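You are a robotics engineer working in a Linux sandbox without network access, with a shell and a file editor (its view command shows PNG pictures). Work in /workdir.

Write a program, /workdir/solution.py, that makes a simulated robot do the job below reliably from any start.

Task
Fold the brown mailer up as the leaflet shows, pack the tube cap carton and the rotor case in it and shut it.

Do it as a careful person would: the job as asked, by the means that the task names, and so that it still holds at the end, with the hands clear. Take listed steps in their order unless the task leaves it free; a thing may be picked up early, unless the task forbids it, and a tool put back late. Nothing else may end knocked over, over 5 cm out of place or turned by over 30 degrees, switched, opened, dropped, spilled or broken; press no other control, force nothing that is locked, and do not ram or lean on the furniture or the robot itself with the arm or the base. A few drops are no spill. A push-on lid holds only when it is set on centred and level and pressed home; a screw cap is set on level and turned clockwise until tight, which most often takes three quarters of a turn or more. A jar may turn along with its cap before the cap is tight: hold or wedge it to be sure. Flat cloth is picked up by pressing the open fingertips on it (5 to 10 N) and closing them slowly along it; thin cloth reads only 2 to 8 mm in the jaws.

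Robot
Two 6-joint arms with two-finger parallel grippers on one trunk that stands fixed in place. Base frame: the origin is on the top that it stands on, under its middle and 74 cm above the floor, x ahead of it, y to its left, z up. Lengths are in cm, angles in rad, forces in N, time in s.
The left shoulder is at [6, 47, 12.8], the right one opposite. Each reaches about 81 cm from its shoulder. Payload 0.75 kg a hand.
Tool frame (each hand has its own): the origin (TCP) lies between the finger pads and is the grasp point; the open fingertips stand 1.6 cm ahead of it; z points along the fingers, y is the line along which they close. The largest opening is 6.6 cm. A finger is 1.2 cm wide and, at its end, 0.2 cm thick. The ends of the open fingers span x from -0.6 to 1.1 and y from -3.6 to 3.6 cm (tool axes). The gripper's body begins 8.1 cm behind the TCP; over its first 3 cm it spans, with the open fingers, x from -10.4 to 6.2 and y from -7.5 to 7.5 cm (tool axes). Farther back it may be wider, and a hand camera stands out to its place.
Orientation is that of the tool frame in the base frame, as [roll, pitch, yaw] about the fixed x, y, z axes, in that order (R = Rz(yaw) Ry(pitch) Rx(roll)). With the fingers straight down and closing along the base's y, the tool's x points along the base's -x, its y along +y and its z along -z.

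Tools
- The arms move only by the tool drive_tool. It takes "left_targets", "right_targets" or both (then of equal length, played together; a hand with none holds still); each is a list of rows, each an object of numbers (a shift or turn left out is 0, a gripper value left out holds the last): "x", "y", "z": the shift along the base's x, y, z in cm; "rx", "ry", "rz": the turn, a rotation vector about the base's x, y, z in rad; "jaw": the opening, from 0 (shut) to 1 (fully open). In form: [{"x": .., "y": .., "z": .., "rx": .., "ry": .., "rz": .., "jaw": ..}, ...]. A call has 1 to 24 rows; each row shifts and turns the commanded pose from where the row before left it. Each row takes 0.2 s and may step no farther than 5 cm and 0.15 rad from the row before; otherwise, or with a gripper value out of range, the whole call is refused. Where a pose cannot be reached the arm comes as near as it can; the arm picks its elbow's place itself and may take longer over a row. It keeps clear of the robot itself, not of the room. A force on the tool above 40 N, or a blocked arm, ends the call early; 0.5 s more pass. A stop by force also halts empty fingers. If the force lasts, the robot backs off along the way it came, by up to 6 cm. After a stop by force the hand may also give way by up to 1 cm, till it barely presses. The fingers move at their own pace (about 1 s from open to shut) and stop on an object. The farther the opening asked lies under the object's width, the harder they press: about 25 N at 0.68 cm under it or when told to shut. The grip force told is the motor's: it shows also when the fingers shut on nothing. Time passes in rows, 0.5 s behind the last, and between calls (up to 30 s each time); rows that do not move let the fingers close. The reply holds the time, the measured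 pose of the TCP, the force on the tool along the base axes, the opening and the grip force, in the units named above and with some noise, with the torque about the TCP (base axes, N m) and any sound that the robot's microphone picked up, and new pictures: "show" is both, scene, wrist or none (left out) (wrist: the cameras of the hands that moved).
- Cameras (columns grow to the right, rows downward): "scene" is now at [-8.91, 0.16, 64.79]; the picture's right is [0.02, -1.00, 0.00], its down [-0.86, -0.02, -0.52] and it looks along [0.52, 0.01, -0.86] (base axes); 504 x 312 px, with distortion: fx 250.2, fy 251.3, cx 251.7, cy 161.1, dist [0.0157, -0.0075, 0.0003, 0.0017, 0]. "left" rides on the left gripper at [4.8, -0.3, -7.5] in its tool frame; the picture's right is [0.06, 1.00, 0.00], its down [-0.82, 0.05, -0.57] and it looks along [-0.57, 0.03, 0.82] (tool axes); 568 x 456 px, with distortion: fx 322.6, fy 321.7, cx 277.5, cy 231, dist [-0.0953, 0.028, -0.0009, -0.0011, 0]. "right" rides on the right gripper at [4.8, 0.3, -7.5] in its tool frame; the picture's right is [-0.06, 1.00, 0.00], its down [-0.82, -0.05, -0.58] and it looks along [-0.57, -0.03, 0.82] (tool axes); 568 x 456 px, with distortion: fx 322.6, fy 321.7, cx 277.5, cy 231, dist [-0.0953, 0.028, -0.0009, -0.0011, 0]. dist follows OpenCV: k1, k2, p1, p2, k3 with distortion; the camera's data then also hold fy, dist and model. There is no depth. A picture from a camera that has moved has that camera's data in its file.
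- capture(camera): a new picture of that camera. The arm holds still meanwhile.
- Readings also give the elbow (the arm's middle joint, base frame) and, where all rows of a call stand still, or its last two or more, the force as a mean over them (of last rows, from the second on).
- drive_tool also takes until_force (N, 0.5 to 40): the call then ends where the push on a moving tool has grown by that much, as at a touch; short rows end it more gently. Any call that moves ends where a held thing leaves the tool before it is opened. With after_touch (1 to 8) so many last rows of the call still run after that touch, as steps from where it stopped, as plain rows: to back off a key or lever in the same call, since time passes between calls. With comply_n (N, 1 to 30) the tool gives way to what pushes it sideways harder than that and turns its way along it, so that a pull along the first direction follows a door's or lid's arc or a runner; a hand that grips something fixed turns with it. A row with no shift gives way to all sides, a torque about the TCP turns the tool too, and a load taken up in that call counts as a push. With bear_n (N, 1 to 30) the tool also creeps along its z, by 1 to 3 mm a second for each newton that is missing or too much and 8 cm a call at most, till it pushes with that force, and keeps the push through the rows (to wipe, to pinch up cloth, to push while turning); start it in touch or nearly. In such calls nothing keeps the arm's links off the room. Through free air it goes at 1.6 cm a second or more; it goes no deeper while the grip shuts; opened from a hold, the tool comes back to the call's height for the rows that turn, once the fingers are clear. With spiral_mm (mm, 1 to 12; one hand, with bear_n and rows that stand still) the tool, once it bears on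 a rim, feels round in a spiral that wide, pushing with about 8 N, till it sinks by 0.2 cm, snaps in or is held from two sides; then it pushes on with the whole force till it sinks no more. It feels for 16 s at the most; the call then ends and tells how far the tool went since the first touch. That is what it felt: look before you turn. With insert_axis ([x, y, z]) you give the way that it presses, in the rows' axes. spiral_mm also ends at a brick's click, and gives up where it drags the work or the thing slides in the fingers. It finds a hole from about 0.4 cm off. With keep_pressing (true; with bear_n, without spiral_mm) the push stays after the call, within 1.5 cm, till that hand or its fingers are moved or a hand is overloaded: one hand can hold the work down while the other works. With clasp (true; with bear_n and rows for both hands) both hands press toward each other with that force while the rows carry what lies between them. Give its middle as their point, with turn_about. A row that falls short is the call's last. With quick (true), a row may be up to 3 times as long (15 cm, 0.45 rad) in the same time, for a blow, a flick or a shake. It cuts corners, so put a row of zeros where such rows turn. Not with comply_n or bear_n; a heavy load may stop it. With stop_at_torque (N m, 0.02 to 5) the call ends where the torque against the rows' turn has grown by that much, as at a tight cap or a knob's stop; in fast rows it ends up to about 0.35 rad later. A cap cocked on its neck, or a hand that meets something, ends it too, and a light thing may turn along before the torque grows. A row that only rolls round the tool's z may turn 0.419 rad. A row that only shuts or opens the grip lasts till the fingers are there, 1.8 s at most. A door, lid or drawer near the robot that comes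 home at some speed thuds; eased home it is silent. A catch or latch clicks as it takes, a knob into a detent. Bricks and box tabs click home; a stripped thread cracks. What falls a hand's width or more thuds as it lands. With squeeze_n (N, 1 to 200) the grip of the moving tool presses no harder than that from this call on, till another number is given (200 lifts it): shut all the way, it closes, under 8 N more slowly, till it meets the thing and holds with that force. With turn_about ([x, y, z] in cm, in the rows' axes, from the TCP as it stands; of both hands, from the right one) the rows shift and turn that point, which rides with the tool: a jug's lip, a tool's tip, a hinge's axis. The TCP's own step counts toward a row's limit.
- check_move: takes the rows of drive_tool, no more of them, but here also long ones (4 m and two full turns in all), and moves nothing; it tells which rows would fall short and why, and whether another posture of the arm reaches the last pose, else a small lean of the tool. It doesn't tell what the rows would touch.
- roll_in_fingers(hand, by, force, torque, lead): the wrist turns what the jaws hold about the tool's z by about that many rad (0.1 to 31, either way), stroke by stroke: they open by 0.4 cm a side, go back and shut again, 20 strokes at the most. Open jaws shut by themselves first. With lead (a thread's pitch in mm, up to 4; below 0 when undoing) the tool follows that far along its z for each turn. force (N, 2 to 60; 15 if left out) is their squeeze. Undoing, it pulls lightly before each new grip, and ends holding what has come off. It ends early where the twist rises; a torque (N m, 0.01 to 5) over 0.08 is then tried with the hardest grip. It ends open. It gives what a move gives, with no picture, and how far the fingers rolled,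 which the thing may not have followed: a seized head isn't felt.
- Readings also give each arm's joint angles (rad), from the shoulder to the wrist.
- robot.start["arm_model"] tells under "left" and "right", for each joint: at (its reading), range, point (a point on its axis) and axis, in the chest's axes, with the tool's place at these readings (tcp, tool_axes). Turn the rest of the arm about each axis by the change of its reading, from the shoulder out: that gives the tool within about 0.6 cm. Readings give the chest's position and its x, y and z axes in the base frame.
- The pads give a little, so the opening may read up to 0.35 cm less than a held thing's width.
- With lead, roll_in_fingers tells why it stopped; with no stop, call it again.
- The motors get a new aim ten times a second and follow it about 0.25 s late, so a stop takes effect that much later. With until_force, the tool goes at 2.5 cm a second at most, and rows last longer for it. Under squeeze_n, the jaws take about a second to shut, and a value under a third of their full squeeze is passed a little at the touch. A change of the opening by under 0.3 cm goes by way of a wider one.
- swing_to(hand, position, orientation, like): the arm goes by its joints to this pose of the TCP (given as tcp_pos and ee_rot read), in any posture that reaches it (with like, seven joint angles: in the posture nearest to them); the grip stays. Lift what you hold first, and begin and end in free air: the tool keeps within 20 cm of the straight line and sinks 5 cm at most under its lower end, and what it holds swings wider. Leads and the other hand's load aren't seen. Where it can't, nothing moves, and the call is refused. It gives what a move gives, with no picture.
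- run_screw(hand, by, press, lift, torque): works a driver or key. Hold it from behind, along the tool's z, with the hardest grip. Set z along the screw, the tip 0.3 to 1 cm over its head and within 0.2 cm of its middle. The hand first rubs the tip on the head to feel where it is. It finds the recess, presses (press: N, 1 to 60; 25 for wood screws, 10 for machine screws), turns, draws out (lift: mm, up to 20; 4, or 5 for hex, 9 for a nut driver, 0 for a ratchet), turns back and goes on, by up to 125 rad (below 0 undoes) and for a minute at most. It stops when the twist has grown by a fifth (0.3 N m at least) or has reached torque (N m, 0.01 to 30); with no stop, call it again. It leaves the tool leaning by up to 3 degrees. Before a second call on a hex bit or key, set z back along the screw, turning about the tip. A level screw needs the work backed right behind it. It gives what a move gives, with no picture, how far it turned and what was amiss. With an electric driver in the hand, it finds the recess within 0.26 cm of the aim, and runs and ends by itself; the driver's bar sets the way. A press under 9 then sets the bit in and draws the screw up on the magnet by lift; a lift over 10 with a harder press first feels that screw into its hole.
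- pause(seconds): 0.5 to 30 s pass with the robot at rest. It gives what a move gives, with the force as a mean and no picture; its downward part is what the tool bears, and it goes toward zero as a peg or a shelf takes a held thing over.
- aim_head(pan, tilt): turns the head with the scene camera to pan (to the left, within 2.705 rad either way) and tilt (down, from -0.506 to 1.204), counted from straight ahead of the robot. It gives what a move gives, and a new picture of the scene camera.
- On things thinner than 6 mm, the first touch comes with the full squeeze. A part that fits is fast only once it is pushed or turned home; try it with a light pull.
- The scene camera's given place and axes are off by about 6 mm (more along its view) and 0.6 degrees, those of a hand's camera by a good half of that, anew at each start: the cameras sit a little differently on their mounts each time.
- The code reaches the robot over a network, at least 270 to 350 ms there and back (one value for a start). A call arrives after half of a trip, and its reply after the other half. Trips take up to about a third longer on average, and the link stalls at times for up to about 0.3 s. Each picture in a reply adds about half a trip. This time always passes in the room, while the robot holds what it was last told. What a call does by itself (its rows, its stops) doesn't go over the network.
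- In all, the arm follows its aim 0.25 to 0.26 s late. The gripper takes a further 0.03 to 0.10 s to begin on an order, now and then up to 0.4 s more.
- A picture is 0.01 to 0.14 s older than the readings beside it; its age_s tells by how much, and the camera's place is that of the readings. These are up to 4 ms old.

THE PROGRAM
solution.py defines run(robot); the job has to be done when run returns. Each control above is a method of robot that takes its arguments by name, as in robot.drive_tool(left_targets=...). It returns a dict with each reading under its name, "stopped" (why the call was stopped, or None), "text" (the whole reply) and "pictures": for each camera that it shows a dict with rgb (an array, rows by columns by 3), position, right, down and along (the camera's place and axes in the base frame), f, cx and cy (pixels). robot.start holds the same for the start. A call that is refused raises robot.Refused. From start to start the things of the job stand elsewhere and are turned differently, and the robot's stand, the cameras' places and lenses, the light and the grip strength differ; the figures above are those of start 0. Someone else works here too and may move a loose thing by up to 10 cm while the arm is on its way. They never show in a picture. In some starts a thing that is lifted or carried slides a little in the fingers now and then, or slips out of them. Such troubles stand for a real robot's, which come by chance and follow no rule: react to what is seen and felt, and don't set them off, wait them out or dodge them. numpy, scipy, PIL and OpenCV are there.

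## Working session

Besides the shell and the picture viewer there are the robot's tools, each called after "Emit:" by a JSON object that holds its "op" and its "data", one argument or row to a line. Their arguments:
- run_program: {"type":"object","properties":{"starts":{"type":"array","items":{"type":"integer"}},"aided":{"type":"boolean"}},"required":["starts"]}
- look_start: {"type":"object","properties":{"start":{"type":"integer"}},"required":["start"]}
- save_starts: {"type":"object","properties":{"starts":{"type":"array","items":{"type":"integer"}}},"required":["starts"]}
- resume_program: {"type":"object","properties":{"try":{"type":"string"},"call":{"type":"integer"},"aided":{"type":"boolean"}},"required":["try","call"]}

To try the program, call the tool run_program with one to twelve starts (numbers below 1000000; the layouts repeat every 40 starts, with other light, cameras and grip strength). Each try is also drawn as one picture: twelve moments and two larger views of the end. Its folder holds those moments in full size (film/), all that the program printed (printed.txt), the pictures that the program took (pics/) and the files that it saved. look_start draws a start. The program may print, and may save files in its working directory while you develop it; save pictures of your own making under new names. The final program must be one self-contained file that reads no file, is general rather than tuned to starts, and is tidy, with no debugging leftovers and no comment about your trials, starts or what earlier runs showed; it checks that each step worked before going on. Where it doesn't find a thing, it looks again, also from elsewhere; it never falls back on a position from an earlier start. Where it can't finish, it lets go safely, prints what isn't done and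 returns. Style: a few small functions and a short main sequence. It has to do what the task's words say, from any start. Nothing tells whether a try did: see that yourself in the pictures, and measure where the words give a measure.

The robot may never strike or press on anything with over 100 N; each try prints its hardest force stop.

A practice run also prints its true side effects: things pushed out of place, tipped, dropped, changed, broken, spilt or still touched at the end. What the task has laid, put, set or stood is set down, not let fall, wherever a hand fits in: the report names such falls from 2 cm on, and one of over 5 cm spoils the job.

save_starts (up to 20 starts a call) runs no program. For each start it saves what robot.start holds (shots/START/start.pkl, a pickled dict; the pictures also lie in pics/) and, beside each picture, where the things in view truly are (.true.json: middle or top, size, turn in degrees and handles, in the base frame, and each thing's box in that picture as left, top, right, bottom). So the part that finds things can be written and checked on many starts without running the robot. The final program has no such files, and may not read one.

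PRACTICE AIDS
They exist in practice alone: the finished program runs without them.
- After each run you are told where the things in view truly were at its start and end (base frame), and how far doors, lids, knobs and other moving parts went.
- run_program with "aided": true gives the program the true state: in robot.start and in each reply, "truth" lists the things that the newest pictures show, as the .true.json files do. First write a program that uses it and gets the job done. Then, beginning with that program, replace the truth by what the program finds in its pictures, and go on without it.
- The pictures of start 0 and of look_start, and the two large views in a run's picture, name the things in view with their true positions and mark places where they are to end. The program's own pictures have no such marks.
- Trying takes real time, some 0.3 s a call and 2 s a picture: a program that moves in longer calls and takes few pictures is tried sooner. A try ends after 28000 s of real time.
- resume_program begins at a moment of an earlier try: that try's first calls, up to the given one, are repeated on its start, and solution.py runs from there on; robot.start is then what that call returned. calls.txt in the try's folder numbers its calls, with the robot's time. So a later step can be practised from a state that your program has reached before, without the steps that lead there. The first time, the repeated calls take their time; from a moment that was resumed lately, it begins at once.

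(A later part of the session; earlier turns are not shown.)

```bash
cd /workdir; cat src/6_steps.py src/8_main.py
```

```text
# ---------------------------------------------------------------- the steps

FLAT_X, LIFTING_X, UPRIGHT_X = 22, 31.9, 25.5  # the mailer's middle before, while and after its lid is lifted
LOOKOUT = (29, 21, 19, 0, 30, 0)
CALIBRATION_POSES = [LOOKOUT, (25, 16, 16, -29, 35, 117), (18, 21, 12, -24, 29, 83), (15, 17, 12, 39, -9, 7),
                     (18, 18, 10, 22, 46, -124), (15, 15, 10, -27, 20, -88), (25, 22, 10, 19, 38, 134)]


def calibrate(job):
    """Find the mailer, and from its outline the true poses of the cameras and the hands."""
    job.call('aim_head', pan=0, tilt=1.15)
    for _ in range(3):
        if job.sight.calibrate(job.look_from(*pose) for pose in CALIBRATION_POSES):
            break
    else:
        raise Trouble('the flat mailer was not found')
    for hand, arm in job.arms.items():
        arm.offsets = job.sight.errors[CAMERA_SLOTS[hand]][:6]
        arm.q = arm.q + arm.offsets
    job.survey()


def square_up(job):
    """Drag the mailer to where the work on it is within reach, in strokes if it has far to turn."""
    box = job.box
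    x, slack = (UPRIGHT_X, 1.6) if box['back'] > 45 else (LIFTING_X, 0.9) if box['front'] > 61 else (FLAT_X, 1.6)
    for _ in range(6):
        heading = box.state['heading'] = wrap(box['heading'])
        half_raised = any(20 < box[f'{side} outer'] < 80 for side in SIDE)
        if half_raised or (abs(heading) < 6 and abs(box['x'] - x) < slack and abs(box['y']) < 1.6):
            return
        stroke, yaw = np.clip(heading, -64, 64), np.clip(heading, -32, 32) - heading
        hands = ['right'] if box.latched('left') else list(SIDE)
        for hand in hands:
            if box.latched('left'):
                pinch_front(job, hand)
            else:
                spot = [min(0, 29.5 - max(x, box['x'])), (10 if yaw else 11.5) * SIDE[hand], 0.3]
                hold(job, hand, turn(Z, yaw) @ spot, turn(Z, yaw) @ lean(20, 20 * SIDE[hand], SIDE[hand] * U), 0, 8)
        drag(job, hands, x if stroke == heading else min(box['x'], 14), heading - stroke)
        for hand in hands:
            release(job, hand, 3)
        job.survey()
    raise Trouble('the mailer does not come to its place')


def crease_inner_wall(job, hand):
    s = SIDE[hand]
    crease(job, hand, np.array([2.5, 20.5 * s, 0]), s * V, 5.58, -s, 47)
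    job.box.set(hand, inner=20)


def crease_front_wall(job, hand):
    crease(job, hand, np.array([11, -3, 0]), U, 5.84, 1, 51)
    job.box.set(front=19)


def fold_front_wall(job, hand):
    """Card springs back, so each fold is taken well past upright, and more than once."""
    scoop(job, hand, 'front', Hinge([5.16, -3, HALF_CARD], U), 5.84, 50, 1, slant=20)
    carry(job, hand, 'front', [135, 80, 135, 80, 135, 78], -6 * Z)
    release(job, hand, 3)


def crease_wing(job, hand):
    crease(job, hand, np.array([-16.8, 12.1, 0]), V, 4.9, -1, 43)
    job.box.set(hand, wing=18)


def fold_back_wall(job, hand):
    """Lift the lid by its wing, which brings the back wall up, and bend the lid back out of the way."""
    holder, wall, lying = OTHER[hand], PANELS['back'][1], job.box['back'] < 45
    if lying:
        hold(job, holder, [-1.9, 0, 0.3], lean(22, 0, V), OPEN)
    if job.box['back'] < 15:
        scoop(job, hand, 'left wing', Hinge([-16.5, 7.2, HALF_CARD], V), 4.9, 43, 1, slant=-5, wrist=-1)
        carry(job, hand, 'left wing', [(25, 0, 22)], 3 * wall.normal(25))
    else:
        pinch(job, hand, 'left wing', (-16.5, 10), [sin(5), -cos(5), 0], 1, wrist=-1)
    if lying:
        carry(job, hand, 'left wing', [(55, 0, 8)], 3 * wall.normal(55))
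        drag(job, [holder, hand], UPRIGHT_X + 1)
        carry(job, hand, 'left wing', [(80, 0, 0), (86, 0, 0)], [3 * U, 3 * U - 7 * Z])
        release(job, holder, distance=7, then=2 * U - 5 * V + 3 * Z)
        job.play({holder: job.to_post(holder, *LOOKOUT)}, 0)
    carry(job, hand, 'left wing', [(128, 0, 0), (135, -45, 0), (156, -70, 0), (82, -30, 0)],
          [U - 8 * Z, -1.5 * U - 12 * Z, -2 * U - 12 * Z, -3 * Z])
    release(job, hand, 3, 4.5, then=5 * U + 4 * Z)


def fold_ears(job, hand):
    s = SIDE[hand]
    hold_side(job, OTHER[hand])
    for wall, way, slant in (('back', -1, 26), ('front', 1, 12)):
        ear = f'{hand} {wall} ear'
        if job.box[ear] < 65:
            pinch(job, hand, ear, (8 * way, 11.6 * s), [-way * cos(slant), -s * sin(slant), 0], -s * way)
            carry(job, hand, ear, [146, 82, 146, 82, 146, 86])
            release(job, hand, 2.5, then=5 * Z + 5 * s * V)
    release(job, OTHER[hand])


def raise_side(job, hand):
    """Stand the side wall up, then grip it lower down to break the stiff crease along its top."""
    s, inner = SIDE[hand], f'{hand} inner'
    wall = Hinge([1.5, 8.33 * s, HALF_CARD], s * V)
    hold_side(job, OTHER[hand])
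    if job.box[f'{hand} outer'] < 30:
        scoop(job, hand, inner, Hinge([2, 14.92 * s, HALF_CARD], s * V), 5.58, 50, -s)
        carry(job, hand, inner, [(45, 0, 30), (90, 0, 20), (46, 0, 20)], [2 * wall.normal(45), -2 * s * V, 0 * Z])
        release(job, hand, 4.6, 4, then=0 * Z)
    else:
        job.approach(hand, Goal(wall.at(job.box[f'{hand} outer'], 15, 1.1), wall.hand(job.box[f'{hand} outer'], -s), 4.6))
    angle = job.box[f'{hand} outer']
    job.move(hand, Goal(wall.at(angle, 13, 1.1), wall.hand(angle, -s)), Goal(wall.at(angle, 6.14, 1.1), stride=1))
    job.move(hand, Goal(wall.at(angle, 6.14, 0.6), jaw=2.5, stride=0.2),
             Goal(wall.at(angle, 6.14), jaw=0.3, stride=0.2), wait=0)
    job.grip(hand, most=1.0)
    job.box.set(hand, top=0, inner=0)
    carry(job, hand, inner, [(29, 52, 0), (9, 121, 0), (45, 58, 0)], [-wall.normal(29), -2 * wall.normal(9), 0 * Z])
    release(job, hand, 4.6, 7, then=2 * Z)
    job.box.set(hand, top=52, inner=17)
    release(job, OTHER[hand])


def ear_grip(box, side):
    """The goal that sets two fingertips on the sloping top edges of this side's ears."""
    s = SIDE[side]
    front, back = box.on(f'{side} front ear', 9.64, 12 * s), box.on(f'{side} back ear', -9.64, 12 * s)
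    return Goal((front + back) / 2, lean(0, 15 * s, s * U), min(OPEN, front[0] - back[0] - 0.2))


def draw_walls_up(job, hand):
    """Pull the two ears under this hand together, which stands the front and back walls upright."""
    goals = []
    for front, back, force in np.linspace((job.box['front'], job.box['back'], 5), (92, 90, 10), 9):
        job.box.set(front=front, back=back)
        goals.append(ear_grip(job.box, hand)._replace(force=-force * Z))
    job.move(hand, *goals)


def straddle(box, side, outer, top, inner, radius, tilt, play):
    """The goal with one fingertip on the inner wall and the other one outside the outer wall."""
    s = SIDE[side]
    box.set(side, outer=outer, top=top, inner=inner)
    wall, axes = PANELS[f'{side} outer'][1], lean(0, tilt * s, V)
    point, across = box.on(f'{side} inner', 0, s * (14.92 + radius), -HALF_CARD), s * axes[:, 1]
    jaw = OPEN
    if outer > 60:
        jaw = min(jaw, (wall.at(outer, 0, -HALF_CARD) - point) @ wall.normal(outer) / (across @ wall.normal(outer)) + play)
    return Goal(point + across * jaw / 2, axes, jaw)


def between(stages, count):
    """Evenly spaced rows from each stage to the next."""
    return [row for start, end in zip(stages, stages[1:]) for row in np.linspace(start, end, count + 1)[1:]]


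def roll_side(job, hand):
    """Roll the inner wall over the ears and press its tab into the slot."""
    box, s, holder = job.box, SIDE[hand], OTHER[hand]
    braced, clicks = not box.latched(holder), job.clicks
    if braced:
        grip = ear_grip(box, holder)
        job.approach(holder, grip._replace(point=grip.point + 5 * Z), folds=['front', 'back'])
        grip = ear_grip(box, holder)
        job.move(holder, grip._replace(point=grip.point + 0.8 * Z), grip._replace(force=-4 * Z, stride=0.3))
    else:
        hold_side(job, holder)
    stages = [(box[f'{hand} outer'], box[f'{hand} top'], box[f'{hand} inner'], 4, 28, 2), (80, 62, 24, 4, 28, 1),
              (88, 66, 26, 4, 28, 0), (91, 80, 30, 4, 25, 0), (91, 85, 55, 4, 20, 0), (91, 85, 72, 4.2, 10, 0),
              (91, 80, 92, 4.6, 0, 0)]
    first = straddle(box, hand, *stages[0])
    job.approach(hand, first._replace(point=first.point + 2 * s * V + 4 * Z))
    job.move(hand, Goal(first.point + 1.2 * s * V), *[straddle(box, hand, *row) for row in between(stages[:3], 6)])
    if braced:
        draw_walls_up(job, holder)
    job.move(hand, *[straddle(box, hand, *row) for row in between(stages[2:], 6)])
    box.set(hand, outer=90, top=90, inner=90)
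    latch(job, hand, clicks)
    release(job, holder, distance=7)


def latch(job, hand, clicks):
    """Squeeze the double wall, rock it, stroke it down and press on its top, till its tab clicks home."""
    s = SIDE[hand]
    foot, ridge = np.array([0, 8 * s, 1.5]), np.array([0, 7.9 * s, 6.2])
    rocking = [Goal(axes=lean(0, -8 * s, V), force=-8 * Z), Goal(axes=lean(0, -16 * s, V), force=-8 * Z)]
    stroking = [Goal(foot, lean(0, 0, V), 1.6), Goal(foot + 1.5 * Z), Goal(jaw=0), Goal(), Goal(),
                Goal(foot, force=-22 * Z, stride=0.3)]
    for goals, squeeze in (([Goal(foot, lean(0, 0, V), 0, -3 * Z, 1)], FULL_SQUEEZE), (rocking[:1], FULL_SQUEEZE),
                           (rocking[1:], FULL_SQUEEZE), (stroking, 11), (rocking, FULL_SQUEEZE)):
        if job.clicks == clicks:
            job.move(hand, *goals, wait=3, squeeze_n=squeeze)
    job.move(hand, Goal(foot, lean(0, 0, V), 1.5), Goal(jaw=3), Goal(foot + 7 * Z), wait=0, squeeze_n=FULL_SQUEEZE)
    if job.clicks == clicks:
        job.move(hand, Goal(jaw=0), Goal(ridge + 0.8 * Z), Goal(ridge, force=-4 * Z, stride=0.3),
                 Goal(force=-12 * Z), wait=2)
    release(job, hand, distance=3)


def fold_flap(job, hand):
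    hold_front(job, OTHER[hand])
    pinch(job, hand, 'flap', (-24, 5), [sin(15), -cos(15), 0], 1, jaw=5, distance=10, wrist=-1)
    carry(job, hand, 'flap', [128, 66])
    release(job, hand, 2.5, 9, then=3 * V)
    release(job, OTHER[hand], 3)


def fold_wing(job, hand):
    """Turn the wing a little by hand, then push it round and squeeze it flat against the lid."""
    box, s, wing = job.box, SIDE[hand], f'{hand} wing'
    hinge = Hinge([-15.5, 7.2 * s, HALF_CARD], s * V)

    def behind(angle, gap=0.):
        yaw, (rotation, shift) = np.interp(angle, [0, 110], [35, 0]), box.place('lid')
        across = hinge.normal(-yaw)
        point = hinge.at(angle, 3.8, -np.interp(angle, [40, 110], [0.35, 0.15]) - gap)
        jaw = max(0, point[2] + np.interp(angle, [80, 130], [1, 0]))
        axes = tool(-hinge.along(-yaw) + tan(25) * U, s * across)
        return Goal(rotation @ (point - jaw / 2 * across) + shift, rotation @ axes, jaw)

    hold_front(job, OTHER[hand])
    if box[wing] < 14:
        pinch(job, hand, wing, (-16.8, 10.3 * s), [cos(27), -s * sin(27), 0], s, jaw=4)
        carry(job, hand, wing, [50, 21])
        release(job, hand, 2.5, 6, then=6 * s * V)
    first = behind(box[wing], 1.5)
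    job.approach(hand, first._replace(point=first.point - 7 * first.axes[:, 2]), wrist=-1, folds=lineage(wing))
    job.move(hand, behind(box[wing], 1.5), *map(behind, np.linspace(box[wing], 170, 18)))
    job.move(hand, *map(behind, np.linspace(160, 90, 7)), wait=0)
    box.set(hand, wing=95)
    release(job, hand, distance=8, then=3 * s * V)
    release(job, OTHER[hand], 3)


def shut_lid(job, hand):
    """Bring the lid over with one finger behind it, while the other one steers the flap inside the front wall."""
    box, s, holder = job.box, SIDE[hand], OTHER[hand]

    def steer(lid, flap, tilt):
        box.set(lid=lid, flap=flap)
        axes, outside = lean(tilt, 8 * s, U - 0.2 * s * V), -box.place('lid')[0][:, 2]
        point, across = box.on('flap', -23.98, s, -HALF_CARD), axes[:, 1]
        jaw = np.clip(((point - box.on('lid', -18, 0, -HALF_CARD)) @ outside + 0.1) / (across @ outside), 2.5, 5)
        return Goal(point - jaw / 2 * across, axes, jaw, np.clip(lid / 50, 0, 1) * (-2 * U - 4.5 * Z))

    def press(lid, tilt, jaw):
        box.set(lid=lid)
        axes = lean(tilt, 8 * s, U - 0.2 * s * V)
        return Goal(box.on('lid', -17.8, s, -HALF_CARD) + jaw / 2 * axes[:, 1], axes, jaw, -4 * Z)

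    hold(job, holder, [0, -8.15 * s, 6.2], lean(0, -48 * s, V), 0, force=15)
    stages = [(max(lid, min(box['lid'], 50)), flap, tilt) for lid, flap, tilt in
              ((box['lid'], box['flap'], -5), (0, 72, 0), (25, 82, 0), (40, 100, 10), (48, 118, 22), (60, 120, 30), (70, 116, 32))]
    first = steer(*stages[0])
    job.approach(hand, Goal(first.point - 6 * first.axes[:, 2], first.axes, first.jaw))
    job.move(hand, *[steer(*row) for row in [stages[0]] + between(stages, 7)])
    if job.lag(hand)[2] > 1:
        raise Trouble('the flap did not go in')
    job.move(hand, *[press(*row) for row in between([(70, 32, job.arms[hand].jaw), (92, 8, 5.6)], 8)],
             Goal(force=-10 * Z))
    box.set(lid=90, flap=90)
    release(job, hand)
    release(job, holder)


# ---------------------------------------------------------------- the job

# What to do, with which hand or item, and how far it must leave the folds bent at least (0: only measure).
STEPS = [
    *[(crease_inner_wall, hand, named(hand, inner=13)) for hand in SIDE],
    (crease_front_wall, 'right', named(front=13)),
    (fold_front_wall, 'right', named(front=62)),
    (crease_wing, 'left', named(left_wing=12)),
    (fold_back_wall, 'left', named(back=65, lid=-20, left_wing=0)),
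    *[(fold_ears, hand, named(hand, back_ear=65, front_ear=65, wing=0)) for hand in SIDE],
    *[step for hand in SIDE for step in ((raise_side, hand, named(hand, outer=25, top=30, inner=0)),
                                         (roll_side, hand, named(hand, outer=80, top=0, inner=0)))],
    (fold_flap, 'left', named(flap=50)),
    *[(fold_wing, hand, named(hand, wing=80)) for hand in SIDE],
    *[(pack, name, {}) for name in SIZES],
    (shut_lid, 'right', named(lid=80, flap=0)),
]


def let_go(job):
    """Open both hands where they are and draw them back."""
    for hand in SIDE:
        try:
            release(job, hand, min(OPEN, job.width(hand) + 2), 3)
        except Trouble as trouble:
            print(f'The {hand} hand could not draw back: {trouble}.')


def attempt(job, step, subject, least):
    """Do one step and check it by eye; where it goes wrong, let go, look again and repeat it."""
    for _ in range(4):
        before = dict(job.box.state)
        try:
            if job.box['back'] < 45:
                make_room(job)
            square_up(job)
            step(job, subject)
            job.survey(list(least))
            if all(job.box[fold] * np.sign(angle) >= abs(angle) for fold, angle in least.items()):
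                return
            print(f'{step.__name__} ({subject}) did not take.')
        except Trouble as trouble:
            print(f'{step.__name__} ({subject}): {trouble}.')
            let_go(job)
            job.box.state.update({fold: before[fold] for fold in FOLDS})
            job.survey(list(least))
    raise Trouble(f'{step.__name__} ({subject}) failed four times')


def run(robot):
    job, remaining = Job(robot), list(STEPS)
    try:
        calibrate(job)
        while remaining:
            attempt(job, *remaining[0])
            remaining.pop(0)
        print('The mailer is folded, packed and shut.')
    except Trouble as trouble:
        let_go(job)
        print(f'Stopped: {trouble}. Not done:', ', '.join(f'{step.__name__} ({what})' for step, what, _ in remaining))
```

```bash
cd /workdir; cat src/1_model.py; cat tools/s.sh; ls tools; ls runs/068_start36
```

```text
"""Folds the brown mailer as its leaflet shows, packs the carton and the case in it and shuts it.

Lengths are in cm and forces in N. Fold and lean angles are in degrees, joint angles in rad.
Moves are given in the mailer's frame: u towards its front wall, v to the left, z up.
"""
import re
from typing import NamedTuple

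import cv2
import numpy as np
from numpy.linalg import norm
from scipy.ndimage import uniform_filter1d
from scipy.spatial.transform import Rotation

U, V, Z = np.eye(3)
SIDE = {'left': 1, 'right': -1}
OTHER = {'left': 'right', 'right': 'left'}


class Trouble(Exception):
    """A step cannot go on as it was planned."""


# ---------------------------------------------------------------- geometry

def cos(degrees):
    return np.cos(np.radians(degrees))


def sin(degrees):
    return np.sin(np.radians(degrees))


def tan(degrees):
    return np.tan(np.radians(degrees))


def unit(vector):
    return np.asarray(vector, float) / norm(vector)


def spin(vector):
    """The rotation matrix of a rotation vector."""
    return cv2.Rodrigues(np.asarray(vector, float))[0]


def turn(axis, degrees):
    return spin(axis * np.radians(degrees))


def rotvec(rotation):
    return Rotation.from_matrix(rotation).as_rotvec()


def wrap(degrees):
    return (degrees + 180) % 360 - 180


def tool(fingers, jaws):
    """Tool axes with z along `fingers` and y as near to `jaws` as that allows."""
    z = unit(fingers)
    x = unit(np.cross(jaws, z))
    return np.column_stack([x, np.cross(z, x), z])


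def lean(forward, leftward, jaws):
    """Tool axes of a hand that points down and leans so many degrees along u and v."""
    return tool([-tan(forward), -tan(leftward), -1], jaws)


class Hinge:
    """A crease through `point`, whose panel lies along `outward` while it is flat."""

    def __init__(self, point, outward):
        self.point, self.outward = np.array(point, float), outward
        self.axis = np.cross(outward, Z)

    def along(self, angle):
        return self.outward * cos(angle) + Z * sin(angle)

    def normal(self, angle):
        return self.along(angle + 90)

    def at(self, angle, radius, above=0.):
        return self.point + radius * self.along(angle) + above * self.normal(angle)

    def hand(self, angle, flip=1, slant=0):
        """Tool axes with the fingers in the panel's plane, pointing at the crease."""
        return tool(-self.along(angle) - tan(slant) * self.axis, flip * self.normal(angle))


# ---------------------------------------------------------------- the arms

LIMITS = np.array([[-3.05, 3.05], [-1.81, 1.22], [0.035, 3.1], [-3.05, 3.05], [-1.83, 2.19], [-3.05, 3.05]])
FLANGE = np.array([[0., 0, 1], [0, 1, 0], [-1, 0, 0]])
WRIST_TO_TCP = 19.97
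TIP = np.array([0, 0, 1.6])
STIFFNESS = np.array([215, 265, 227, 30, 37, 30]) * 100.       # N cm per rad
STICTION = np.array([1.67, 3.45, 7.8, 2.49, 3.11, 2.71]) / 1000  # rad


def shoulder(hand):
    return np.array([6, 47 * SIDE[hand], 12.8])


def chain(hand, q):
    """The tool's place and axes, and a point on each joint's axis and that axis."""
    k, root = -SIDE[hand], shoulder(hand)
    column = spin(Z * k * q[0])
    upper = column @ spin(V * q[1])
    fore = upper @ spin(V * (q[2] - np.pi / 2))
    rolled = fore @ spin(U * k * q[3])
    bent = rolled @ spin(V * q[4])
    elbow = root + upper @ [6, 0, 30]
    wrist = elbow + 30 * fore[:, 0]
    points = np.array([root, root, elbow, wrist, wrist, wrist])
    axes = np.array([k * Z, column[:, 1], column[:, 1], k * fore[:, 0], rolled[:, 1], k * bent[:, 0]])
    return wrist + WRIST_TO_TCP * bent[:, 0], bent @ spin(U * k * q[5]) @ FLANGE, points, axes


def forward(hand, q):
    return chain(hand, q)[:2]


def jacobian(hand, q, tip):
    place, rotation, points, axes = chain(hand, q)
    return np.vstack([np.cross(axes, place + rotation @ tip - points).T, axes.T])


def inverse(hand, place, rotation, wrist):
    """Joint angles for a tool pose, the wrist bent down (1) or up (-1); None out of reach."""
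    k, upper = -SIDE[hand], np.hypot(6, 30)
    x, y, z = place - WRIST_TO_TCP * rotation[:, 2] - shoulder(hand)
    reach = norm([x, y, z])
    if not 7 < reach < upper + 29.7:
        return None
    rise, swivel = np.arctan2(z, np.hypot(x, y)), np.arctan2(y, x)
    q2 = np.pi / 2 - rise - np.arccos((upper ** 2 + reach ** 2 - 900) / (2 * upper * reach)) - np.arctan2(6, 30)
    pitch = np.arccos((900 + reach ** 2 - upper ** 2) / (60 * reach)) - rise
    m = (spin(Z * swivel) @ spin(V * pitch)).T @ rotation @ FLANGE.T
    q = np.array([k * swivel, q2, np.pi / 2 + pitch - q2, k * np.arctan2(wrist * m[1, 0], -wrist * m[2, 0]),
                  wrist * np.arccos(np.clip(m[0, 0], -1, 1)), k * np.arctan2(wrist * m[0, 1], wrist * m[0, 2])])
    return q if np.all((LIMITS[:, 0] <= q) & (q <= LIMITS[:, 1])) else None


def lead(hand, q, way):
    """How far the soft joints must be aimed beyond q for their sag and their friction."""
    _, rotation, points, axes = chain(hand, q)

    def moment(point):
        return -np.cross(axes, point - points)[:, 2] / 100

    wrist = points[3]
    load = (6.63 * moment(points[2]) * [1, 1, 0, 0, 0, 0] + 12 * moment(wrist) * [1, 1, 1, 0, 0, 0]
            + moment(wrist + 91 * rotation[:, 2] - 7.85 * rotation[:, 0]) - moment(wrist))
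    return (way * abs(load) * [0, 1.45, 0, 0, 0, 0] - load * [0, 2.66, 2.44, 7.56, 2.52, 0]) / 1000 + way * STICTION


def read_pose(reply, hand):
    return np.array(reply[f'{hand}_tcp_pos'], float), Rotation.from_euler('xyz', reply[f'{hand}_ee_rot']).as_matrix()


def read_joints(reply, hand):
    """The joint readings, made finer by the reading of the tool's pose."""
    q = np.delete(np.array(reply[f'{hand}_joint angles'], float), 2)
    place, rotation = read_pose(reply, hand)
    near, turned = forward(hand, q)
    scale = np.repeat([1, 20], 3)
    slope = jacobian(hand, q, np.zeros(3)) * scale[:, None]
    miss = np.r_[place - near, rotvec(rotation @ turned.T)] * scale
    return q + np.linalg.solve(slope.T @ slope + np.eye(6), slope.T @ miss)


# ---------------------------------------------------------------- the mailer

HALF_CARD = 0.15


def blank():
    """Each panel of the flat blank: its parent, its crease and its outline."""
    def mirrored(*half):
        return np.vstack([half, np.array(half)[::-1] * [1, -1]])

    def crease(outward, distance):
        return Hinge(outward * distance + HALF_CARD * Z, outward)

    panels = {'base': (None, None, mirrored((5.16, 8.33), (-5.16, 8.33))),
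              'front': ('base', crease(U, 5.16), mirrored((5.16, 8), (11, 8), (11, 1.05))),
              'back': ('base', crease(-U, 5.16), mirrored((-5.16, 8), (-11.02, 8))),
              'lid': ('back', crease(-U, 11.02), mirrored((-11.02, 7.35), (-20.98, 7.35))),
              'flap': ('lid', crease(-U, 20.98), mirrored((-20.98, 6.8), (-24.6, 6.78), (-25.8, 6.2), (-26.3, 5)))}
    ear = np.array([(5.35, 8), (10.8, 8), (10.65, 10.2), (9.2, 12.7), (5.7, 12.7), (5.35, 12.35)])
    wing = [(-11.3, 7.2), (-11.9, 9), (-12.9, 10.3), (-14.2, 11.3), (-15.7, 12.1), (-18.6, 12.1), (-20.4, 7.2)]
    inner = [(4.85, 14.92), (4.55, 20.5), (0.9, 20.5), (0.9, 20.7), (-0.9, 20.7), (-0.9, 20.5), (-4.55, 20.5),
             (-4.85, 14.92)]
    for side, s in SIDE.items():
        for name, parent, distance, outline in (
                ('front ear', 'front', 8, ear),
                ('back ear', 'back', 8, ear * [-1, 1]),
                ('wing', 'lid', 7.2, wing),
                ('outer', 'base', 8.33, [(5.25, 8.33), (5.25, 14.23), (-5.25, 14.23), (-5.25, 8.33)]),
                ('top', f'{side} outer', 14.23, [(4.85, 14.23), (4.85, 14.92), (-4.85, 14.92), (-4.85, 14.23)]),
                ('inner', f'{side} top', 14.92, inner)):
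            panels[f'{side} {name}'] = parent, crease(s * V, distance), np.array(outline) * [1, s]
    return panels


def edge_points(outline):
    """Points along an outline, with the edge's direction at each (zero at the corners)."""
    points, directions = [], []
    for start, end in zip(outline, np.roll(outline, -1, 0)):
        length = norm(end - start)
        for step in np.r_[0, np.arange(0.4, length - 0.3, 0.7)]:
            points.append([*(start + (end - start) * step / length), HALF_CARD])
            directions.append([*((end - start) / length * (step > 0)), 0])
    return np.array(points), np.array(directions)


PANELS = blank()
FOLDS = list(PANELS)[1:]
EDGES = {name: edge_points(outline) for name, (_, _, outline) in PANELS.items()}


def lineage(name):
    """The folds that move a panel."""
    return [] if name == 'base' else lineage(PANELS[name][0]) + [name]


def named(side='', **angles):
    return {f'{side} {name}'.strip().replace('_', ' '): angle for name, angle in angles.items()}


class Mailer:
    """Where the mailer is believed to lie and how far each crease is folded."""

    def __init__(self):
        self.state = dict.fromkeys(['x', 'y', 'heading'] + FOLDS, 0.)

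    def __getitem__(self, name):
        return self.state[name]

    def set(self, side='', **angles):
        self.state.update(named(side, **angles))

    def latched(self, side):
        """A side wall stays upright by itself only once its tab is in the slot."""
        return self[f'{side} outer'] > 80

    @property
    def centre(self):
        return np.array([self['x'], self['y'], 0])

    @property
    def axes(self):
        return turn(Z, self['heading'])

    def to_base(self, point):
        return self.centre + np.asarray(point, float) @ self.axes.T

    def from_base(self, point):
        return (np.asarray(point, float) - self.centre) @ self.axes

    def place(self, name, changes=()):
        """The rotation and the shift that take a panel from the flat blank to where it stands."""
        angles = {**self.state, **dict(changes)}
        rotation, shift = np.eye(3), np.zeros(3)
        for fold in lineage(name):
            hinge = PANELS[fold][1]
            bend = turn(hinge.axis, angles[fold])
            rotation, shift = rotation @ bend, shift + rotation @ (hinge.point - bend @ hinge.point)
        return rotation, shift

    def on(self, name, u, v, above=0., changes=()):
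        """Where the point (u, v) of the flat blank is, `above` its middle layer on the inner side."""
        rotation, shift = self.place(name, changes)
        return rotation @ [u, v, HALF_CARD + above] + shift

    def edges(self):
        """For each panel in the base frame: its edge points, their directions and its normal."""
        found, centre, axes = [], self.centre, self.axes
        for name, (points, directions) in EDGES.items():
            rotation, shift = self.place(name)
            rotation = axes @ rotation
            found.append((points @ rotation.T + axes @ shift + centre, directions @ rotation.T, rotation[:, 2]))
        return found

    def twists(self):
        """The motion (turn, shift of the origin) that one unit of each entry of the state causes."""
        lines = [(Z, self.centre)]
        for name in FOLDS:
            rotation, shift = self.place(name)
            hinge = PANELS[name][1]
            lines.append((self.axes @ rotation @ hinge.axis, self.to_base(rotation @ hinge.point + shift)))
        turns = np.radians([np.r_[axis, np.cross(point, axis)] for axis, point in lines])
        return np.vstack([np.r_[0, 0, 0, U], np.r_[0, 0, 0, V], turns])
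#!/bin/bash
# s.sh RUNPREFIX [pattern]: summary of steps, checks and troubles
for d in /workdir/runs/$1*; do echo "#### $(basename $d)"; grep -E "${2:-^==|^!|follow|abort}" $d/log.txt | sed -E 's/ from call ([0-9]+) t=([0-9]+) clock .*/ c\1 \2s/; s/ agree / /; s/ clear [0-9]+//; s/^ +//' | cut -c1-${3:-150}; done
base0.py
base1.py
base2.py
base3.py
base4.py
build.py
cal1.py
calib.py
dev.py
dry.py
ed.py
flat.py
geo.py
handview.py
ident.py
ident2.py
ident3.py
kin.py
l.sh
last.sh
lib.py
mont.py
outline.py
plan.py
refollow.py
s.sh
show.py
st.py
tab.py
truth.py
vis0.py
x_crease.py
x_probe.py
calls.txt
film
film.png
log.txt
pics
printed.txt
snap001.pkl
snap002.pkl
snap003.pkl
snap004.pkl
snap005.pkl
snap006.pkl
snap007.pkl
snap008.pkl
snap009.pkl
snap010.pkl
snap011.pkl
snap012.pkl
snap013.pkl
snap014.pkl
snap015.pkl
snap016.pkl
snap017.pkl
snap018.pkl
snap019.pkl
snap020.pkl
snap021.pkl
snap022.pkl
snap023.pkl
snap024.pkl
snap025.pkl
snap026.pkl
snap027.pkl
snap028.pkl
snap029.pkl
snap030.pkl
snap031.pkl
snap032.pkl
snap033.pkl
snap034.pkl
snap035.pkl
snap036.pkl
snap037.pkl
snap038.pkl
snap039.pkl
snap040.pkl
snap041.pkl
snap042.pkl
solution.py
state.pkl
```

```bash
cd /workdir; cat tools/dev.py | head -220; grep -n "== 4" -A60 runs/068_start14/log.txt | cut -c1-260 | head -80
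```

```text
# ================= development harness (not part of the final program)
import pickle, sys, base64, time
np.set_printoptions(precision=2, suppress=True, linewidth=200)
_LOG = open('log.txt', 'w'); _D = {'n': 0, 'calls': 0, 'last': {}, 'step': 0}
def _log(*a): print(*a, file=_LOG, flush=True)
_print = print
def print(*a, **k):
    if 'file' in k: return _print(*a, **k)
    _log('!', *[str(x)[:200] for x in a]); _D['troubles'] = _D.get('troubles', 0) + 1
    if _D['troubles'] >= TROUBLES and 'job' in _D and not str(a[0]).startswith('The mailer is'):
        _D['job'].call('drive_tool', left_targets=[{}], right_targets=[{}], show='both'); _compare(_D['job'], 'abort'); raise SystemExit
def _caller():
    f = sys._getframe(2); out = []
    while f:
        n = f.f_code.co_name
        if n not in ('call', 'play', 'move', 'attempt', 'run', '<module>', '_play', '_call', '<genexpr>', '<dictcomp>', '_attempt', '_run') and f.f_globals is globals(): out.append(n)
        f = f.f_back
    return '<'.join(out[:2])
def _snap(job, tag):
    _D['n'] += 1; r = job.reply
    pickle.dump(dict(reply={k: v for k, v in r.items()}, box=dict(job.box.state), errors=job.sight.errors, table=job.sight.table, tag=tag), open(f"snap{_D['n']:03d}.pkl", 'wb'))
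def _compare(job, tag, views=None):
    T = truth_of(job.reply.get('truth', [])); b = job.box
    s = f"   #{_D['n']} {tag} at {b['x']:.1f},{b['y']:.1f},{b['heading']:.0f}"
    if views: s += f" agree {job.sight.agreement(views):.2f} clear {sum(v.cover(b.edges()) for v in views)[1]:.0f}"
    if 'x' in T: s += f" err {b['x']-T['x']:.2f},{b['y']-T['y']:.2f},{wrap(b['heading']-T['heading']):.1f}" + (f" tilt {T['tilt']}" if T['tilt'] else '')
    for f in FOLDS:
        t = T.get(f, b[f] if not T else None)
        if t is not None and (abs(t - _D['last'].get(f, 0)) > 3 or abs(t - b[f]) > 4):
            s += f" {short(f)}={t:.0f}" + (f"({b[f]-t:+.0f})" if abs(b[f]-t) > 1.5 else ''); _D['last'][f] = t
    _log(s)
_call0 = Job.call
def _call(job, control, **kw):
    if _D.get('spy') and control == 'drive_tool' and kw.get('show') == 'none' and not re.search('approach|look_from|release|hold|scoop|pinch', _caller()): kw['show'] = 'wrist'; spy = True
    else: spy = False
    _call0(job, control, **kw); _D['calls'] += 1; r = job.reply; _D['job'] = job
    extra = ' | '.join(l for l in r['text'].split('\n') if not re.match(r'(t:|left_|right_|chest|head pan|left joints|right joints|stops so far)', l))
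    s = f"{_D['calls']} {r['t']:.0f}s {_caller()}"
    for h in SIDE:
        if h + '_targets' in kw: s += f" {h[0]}{job.pose(h)[0].round(1)} lag{job.lag(h).round(1)} F{norm(r[h+'_contact_force']):.0f} w{job.width(h):.2f}" + (f" rot{np.degrees(rotvec(job.pose(h, True)[1] @ job.pose(h)[1].T)).round(1)}" if 'crease' in s else '')
    _log(re.sub(r'\[ +', '[', re.sub(r' +', ' ', s)), extra[:170])
    if r.get('pictures'): _snap(job, _caller())
    if spy:
        T = truth_of(r.get('truth', [])); _log('     spy', *[f'{short(f)}={T[f]:.0f}' for f in FOLDS if f in T and abs(T[f] - _D['last'].get(f, 0)) > 1.5], *([f"tilt {T['tilt']}"] if T.get('tilt') else []))
        _D['last'].update({f: T[f] for f in FOLDS if f in T and abs(T[f] - _D['last'].get(f, 0)) > 1.5})
Job.call = _call
for _name in ('follow', 'glance'):
    def _wrap(f, name=_name):
        def g(sight, views, folds):
            a = sight.agreement(views)
            try: f(sight, views, folds)
            finally: _compare(_D['job'], f'{name} {a:.2f}', views)
        return g
    setattr(Sight, _name, _wrap(getattr(Sight, _name)))
_spot0 = spot_item
def spot_item(view, name, near=None):
    sc, p = _spot0(view, name, near); T = truth_of(_D['job'].reply.get('truth', []))
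    _log(f"   item {name} {view.camera} {sc:.2f} {p.round(1)}", f"err {p[0]-T[name][0]:.2f},{p[1]-T[name][1]:.2f},{(p[3]-T[name][3]+90)%180-90:.0f} z{T[name][2]} tilt {T[name][4]}" if name in T else '')
    return sc, p
def _state(job): return dict(box=job.box.state, errors=job.sight.errors, table=job.sight.table, packed=job.packed, arms={h: vars(a) for h, a in job.arms.items()}, D={k: v for k, v in _D.items() if k != 'job'})
_attempt0 = attempt
def attempt(job, step, subject, least):
    k = next(i for i, s in enumerate(STEPS) if s[:2] == (step, subject))
    if k < FIRST: return
    if k == 0: _log('   offsets', *(np.degrees(a.offsets) for a in job.arms.values()))
    pickle.dump((k, _D['calls'], _state(job)), open('state.pkl', 'ab'))
    if k >= LAST: raise SystemExit
    _log(f"== {k} {step.__name__} {subject} from call {_D['calls']} t={job.reply['t']:.0f} clock {time.strftime('%H:%M:%S')}")
    _D['spy'] = k in SPY; globals()['ROWS_PER_CALL'] = 8 if k in SPY else 24
    _attempt0(job, step, subject, least)
_calibrate0 = calibrate
def calibrate(job):
    _D['job'] = job
    if not STATE: return _calibrate0(job)
    S = pickle.loads(base64.b64decode(STATE)); job.box.state.update(S['box']); job.packed = S['packed']; _D.update(S['D'], troubles=0)
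    job.sight.errors, job.sight.table, job.sight.covariance = S['errors'], S['table'], np.zeros((len(S['errors']) + len(S['box']),) * 2)
    for h, a in job.arms.items(): vars(a).update(S['arms'][h])
_run0 = run
def run(robot):
    try: _run0(robot)
    except SystemExit: pass
    _log('== end', time.strftime('%H:%M:%S'))
197:== 4 crease_wing left from call 125 t=374 clock 03:57:26
198-126 376s look_from<find_items l[6.3 21.4 19. ] lag[0. 0. -0.1] F2 w6.60 r[5.4 -20.6 19. ] lag[-0. -0. -0.1] F3 w6.60 
199-   item carton left 0.40 [ 13.3 -45.2   0.  157.2] err -11.12,-81.30,-32 z0.9 tilt 0
200-   item case left 0.83 [  5.5 -34.5   0.   48. ] err 0.52,-0.88,-1 z0.9 tilt 0
201-   item carton right 0.56 [25.2 35.4  0.   5.8] err 0.80,-0.74,-3 z0.9 tilt 0
202-   item case right 0.00 [ 26.  -54.    0.  -24.5] err 20.96,-20.44,-73 z0.9 tilt 0
203-   item carton scene 0.77 [25.8 36.   0.  10.2] err 1.44,-0.10,1 z0.9 tilt 0
204-   item case scene 0.93 [  5.6 -34.2   0.   48. ] err 0.60,-0.60,-1 z0.9 tilt 0
205-127 380s approach<hold l[-2.4 11.5 7.3] lag[-0.1 0.1 0.1] F5 w0.00 
206-   #44 glance 0.89 at 23.1,-0.5,1 agree 0.90 clear 55 err 0.60,-0.54,0.5
207-128 382s hold<square_up l[-2.4 11.5 0.3] lag[-0.1 0.2 0.1] F20 w0.00 
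208-129 385s approach<hold r[-2.4 -11.5 7.3] lag[-0.1 0. -0.1] F5 w0.00 
209-   #45 glance 0.87 at 23.1,-0.4,1 agree 0.87 clear 68 err 0.64,-0.28,0.2
210-130 387s hold<square_up r[-2.4 -11.5 0.3] lag[-0.1 -0.2 -0. ] F24 w0.00 
211-131 390s slide<drag l[-2.5 11.3 0.3] lag[0.3 -0.4 0.1] F17 w0.00 r[-2.4 -11.5 0.3] lag[0.6 0.2 -0.1] F15 w0.00 
212-132 392s slide<drag l[-2.5 11.3 0.3] lag[-0.1 -0.3 0.1] F14 w0.00 r[-2.4 -11.5 0.3] lag[0.1 0.3 -0.1] F8 w0.00 
213-133 395s release<square_up l[-1. 12.6 9.8] lag[0.1 0. 0. ] F4 w3.00 
214-134 398s release<square_up r[-0.6 -13.1 9.7] lag[0.1 0. -0. ] F3 w3.00 
215-135 400s look_from<survey l[-3.4 21.1 19. ] lag[-0. 0.1 0.2] F5 w6.60 r[-3.4 -20.9 19. ] lag[0. -0.2 0. ] F5 w6.60 
216-   #46 follow 0.94 at 33.1,-0.1,-0 agree 0.97 clear 76 err 0.65,-0.54,-0.1
217-136 403s approach<hold l[-3.6 11.5 7.3] lag[0. 0.1 -0. ] F6 w0.00 
218-   #47 glance 0.96 at 33.1,-0.2,-0 agree 0.96 clear 25 err 0.55,-0.57,-0.1
219-137 406s hold<square_up l[-3.6 11.5 0.3] lag[0. 0.2 0. ] F18 w0.00 
220-138 408s approach<hold r[-3.6 -11.5 7.3] lag[-0. -0. 0.1] F6 w0.00 
221-   #48 glance 0.91 at 33.1,-0.1,-0 agree 0.92 clear 54 err 0.65,-0.43,-0.2
222-139 410s hold<square_up r[-3.6 -11.5 0.3] lag[-0.2 -0.2 -0.1] F16 w0.00 
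223-140 412s slide<drag l[-3.8 11.4 0.3] lag[-0.3 0.4 0.1] F12 w0.00 r[-3.6 -11.5 0.3] lag[-0.6 -0.3 -0.1] F9 w0.00 
224-141 414s slide<drag l[-3.8 11.4 0.3] lag[-0.3 0.4 0.1] F9 w0.00 r[-3.6 -11.5 0.3] lag[-0.6 -0.3 -0.1] F7 w0.00 
225-142 415s slide<drag l[-3.8 11.4 0.3] lag[0.2 0.3 0.1] F10 w0.00 r[-3.6 -11.5 0.3] lag[-0.1 -0.3 -0.1] F8 w0.00 
226-143 418s release<square_up l[-2. 13.4 9.8] lag[-0. -0. 0.] F3 w3.00 
227-144 421s release<square_up r[-2. -13.4 9.7] lag[0. 0. -0.1] F5 w3.00 
228-145 423s look_from<survey l[-2.4 21. 19. ] lag[-0. 0. 0.] F6 w6.60 r[-2.4 -21. 19. ] lag[0. -0.1 0.2] F5 w6.60 
229-   #49 follow 0.90 at 32.9,0.2,-0 agree 0.97 clear 77 err 0.64,-0.52,-0.4
230-146 426s approach<hold l[-3.4 11.5 7.3] lag[-0.1 0.1 -0. ] F5 w0.00 
231-   #50 glance 0.96 at 32.9,0.2,-0 agree 0.96 clear 27 err 0.57,-0.55,-0.3
232-147 429s hold<square_up l[-3.4 11.5 0.3] lag[-0.1 0.3 0. ] F19 w0.00 
233-148 431s approach<hold r[-3.4 -11.5 7.3] lag[0.1 -0.1 -0. ] F6 w0.00 
234-   #51 glance 0.92 at 32.9,0.3,-0 agree 0.93 clear 47 err 0.62,-0.44,-0.4
235-149 434s hold<square_up r[-3.4 -11.5 0.3] lag[-0.2 -0.2 -0.1] F15 w0.00 
236-150 435s slide<drag l[-3.5 11.4 0.3] lag[-0.3 0.2 0.1] F10 w0.00 r[-3.4 -11.5 0.3] lag[-0.5 -0.5 -0.1] F9 w0.00 
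237-151 437s slide<drag l[-3.5 11.4 0.3] lag[0.1 0.3 0.1] F8 w0.00 r[-3.4 -11.5 0.3] lag[-0.1 -0.3 -0.1] F7 w0.00 
238-152 440s release<square_up l[-1.8 13.3 9.8] lag[0.3 0.2 0. ] F4 w3.00 
239-153 443s release<square_up r[-1.8 -13.4 9.7] lag[-0. -0. -0.2] F4 w3.00 
240-154 445s look_from<survey l[-2.5 21.1 19. ] lag[0. 0.1 0. ] F5 w6.60 r[-2.5 -20.9 19. ] lag[0.2 0. -0.3] F4 w6.60 
241-   #52 follow 0.91 at 33.0,0.1,0 agree 0.97 clear 78 err 0.67,-0.50,0.2
242-155 448s approach<hold l[-3.5 11.5 7.3] lag[0.2 -0. -0.1] F6 w0.00 
243-   #53 glance 0.96 at 33.0,0.1,1 agree 0.96 clear 29 err 0.67,-0.50,0.6
244-156 451s hold<square_up l[-3.5 11.5 0.3] lag[0. 0.1 0.1] F18 w0.00 
245-157 453s approach<hold r[-3.5 -11.5 7.3] lag[0.2 0.2 -0.1] F5 w0.00 
246-   #54 glance 0.92 at 32.9,0.2,0 agree 0.93 clear 47 err 0.64,-0.40,0.2
247-158 456s hold<square_up r[-3.5 -11.5 0.3] lag[-0.2 -0.1 -0.1] F17 w0.00 
248-159 457s slide<drag l[-3.5 11.4 0.3] lag[-0.4 0.2 0.1] F10 w0.00 r[-3.5 -11.5 0.3] lag[-0.6 -0.3 -0.1] F10 w0.00 
249-160 459s slide<drag l[-3.5 11.4 0.3] lag[0. 0.2 0.1] F11 w0.00 r[-3.5 -11.5 0.3] lag[-0.1 -0.2 -0.1] F7 w0.00 
250-161 462s release<square_up l[-1.9 13.2 9.8] lag[0.2 0.1 0.1] F3 w3.00 
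251-162 464s release<square_up r[-1.8 -13.3 9.7] lag[0.2 0.1 0. ] F3 w3.00 
252-163 466s look_from<survey l[-2.4 21.1 19. ] lag[-0. 0. -0.] F5 w6.60 r[-2.4 -20.9 19. ] lag[0. 0.1 -0.1] F5 w6.60 
253-   #55 follow 0.91 at 32.8,0.1,0 agree 0.97 clear 76 err 0.65,-0.48,-0.6
254-164 470s approach<hold l[-3.3 11.5 7.3] lag[-0. 0. 0.] F6 w0.00 
255-   #56 glance 0.96 at 32.8,0.1,1 agree 0.96 clear 29 err 0.62,-0.50,-0.2
256-165 472s hold<square_up l[-3.3 11.5 0.3] lag[0.1 0.3 0.1] F20 w0.00 
257-166 475s approach<hold r[-3.3 -11.5 7.3] lag[-0.1 0.2 -0.2] F7 w0.00 
```

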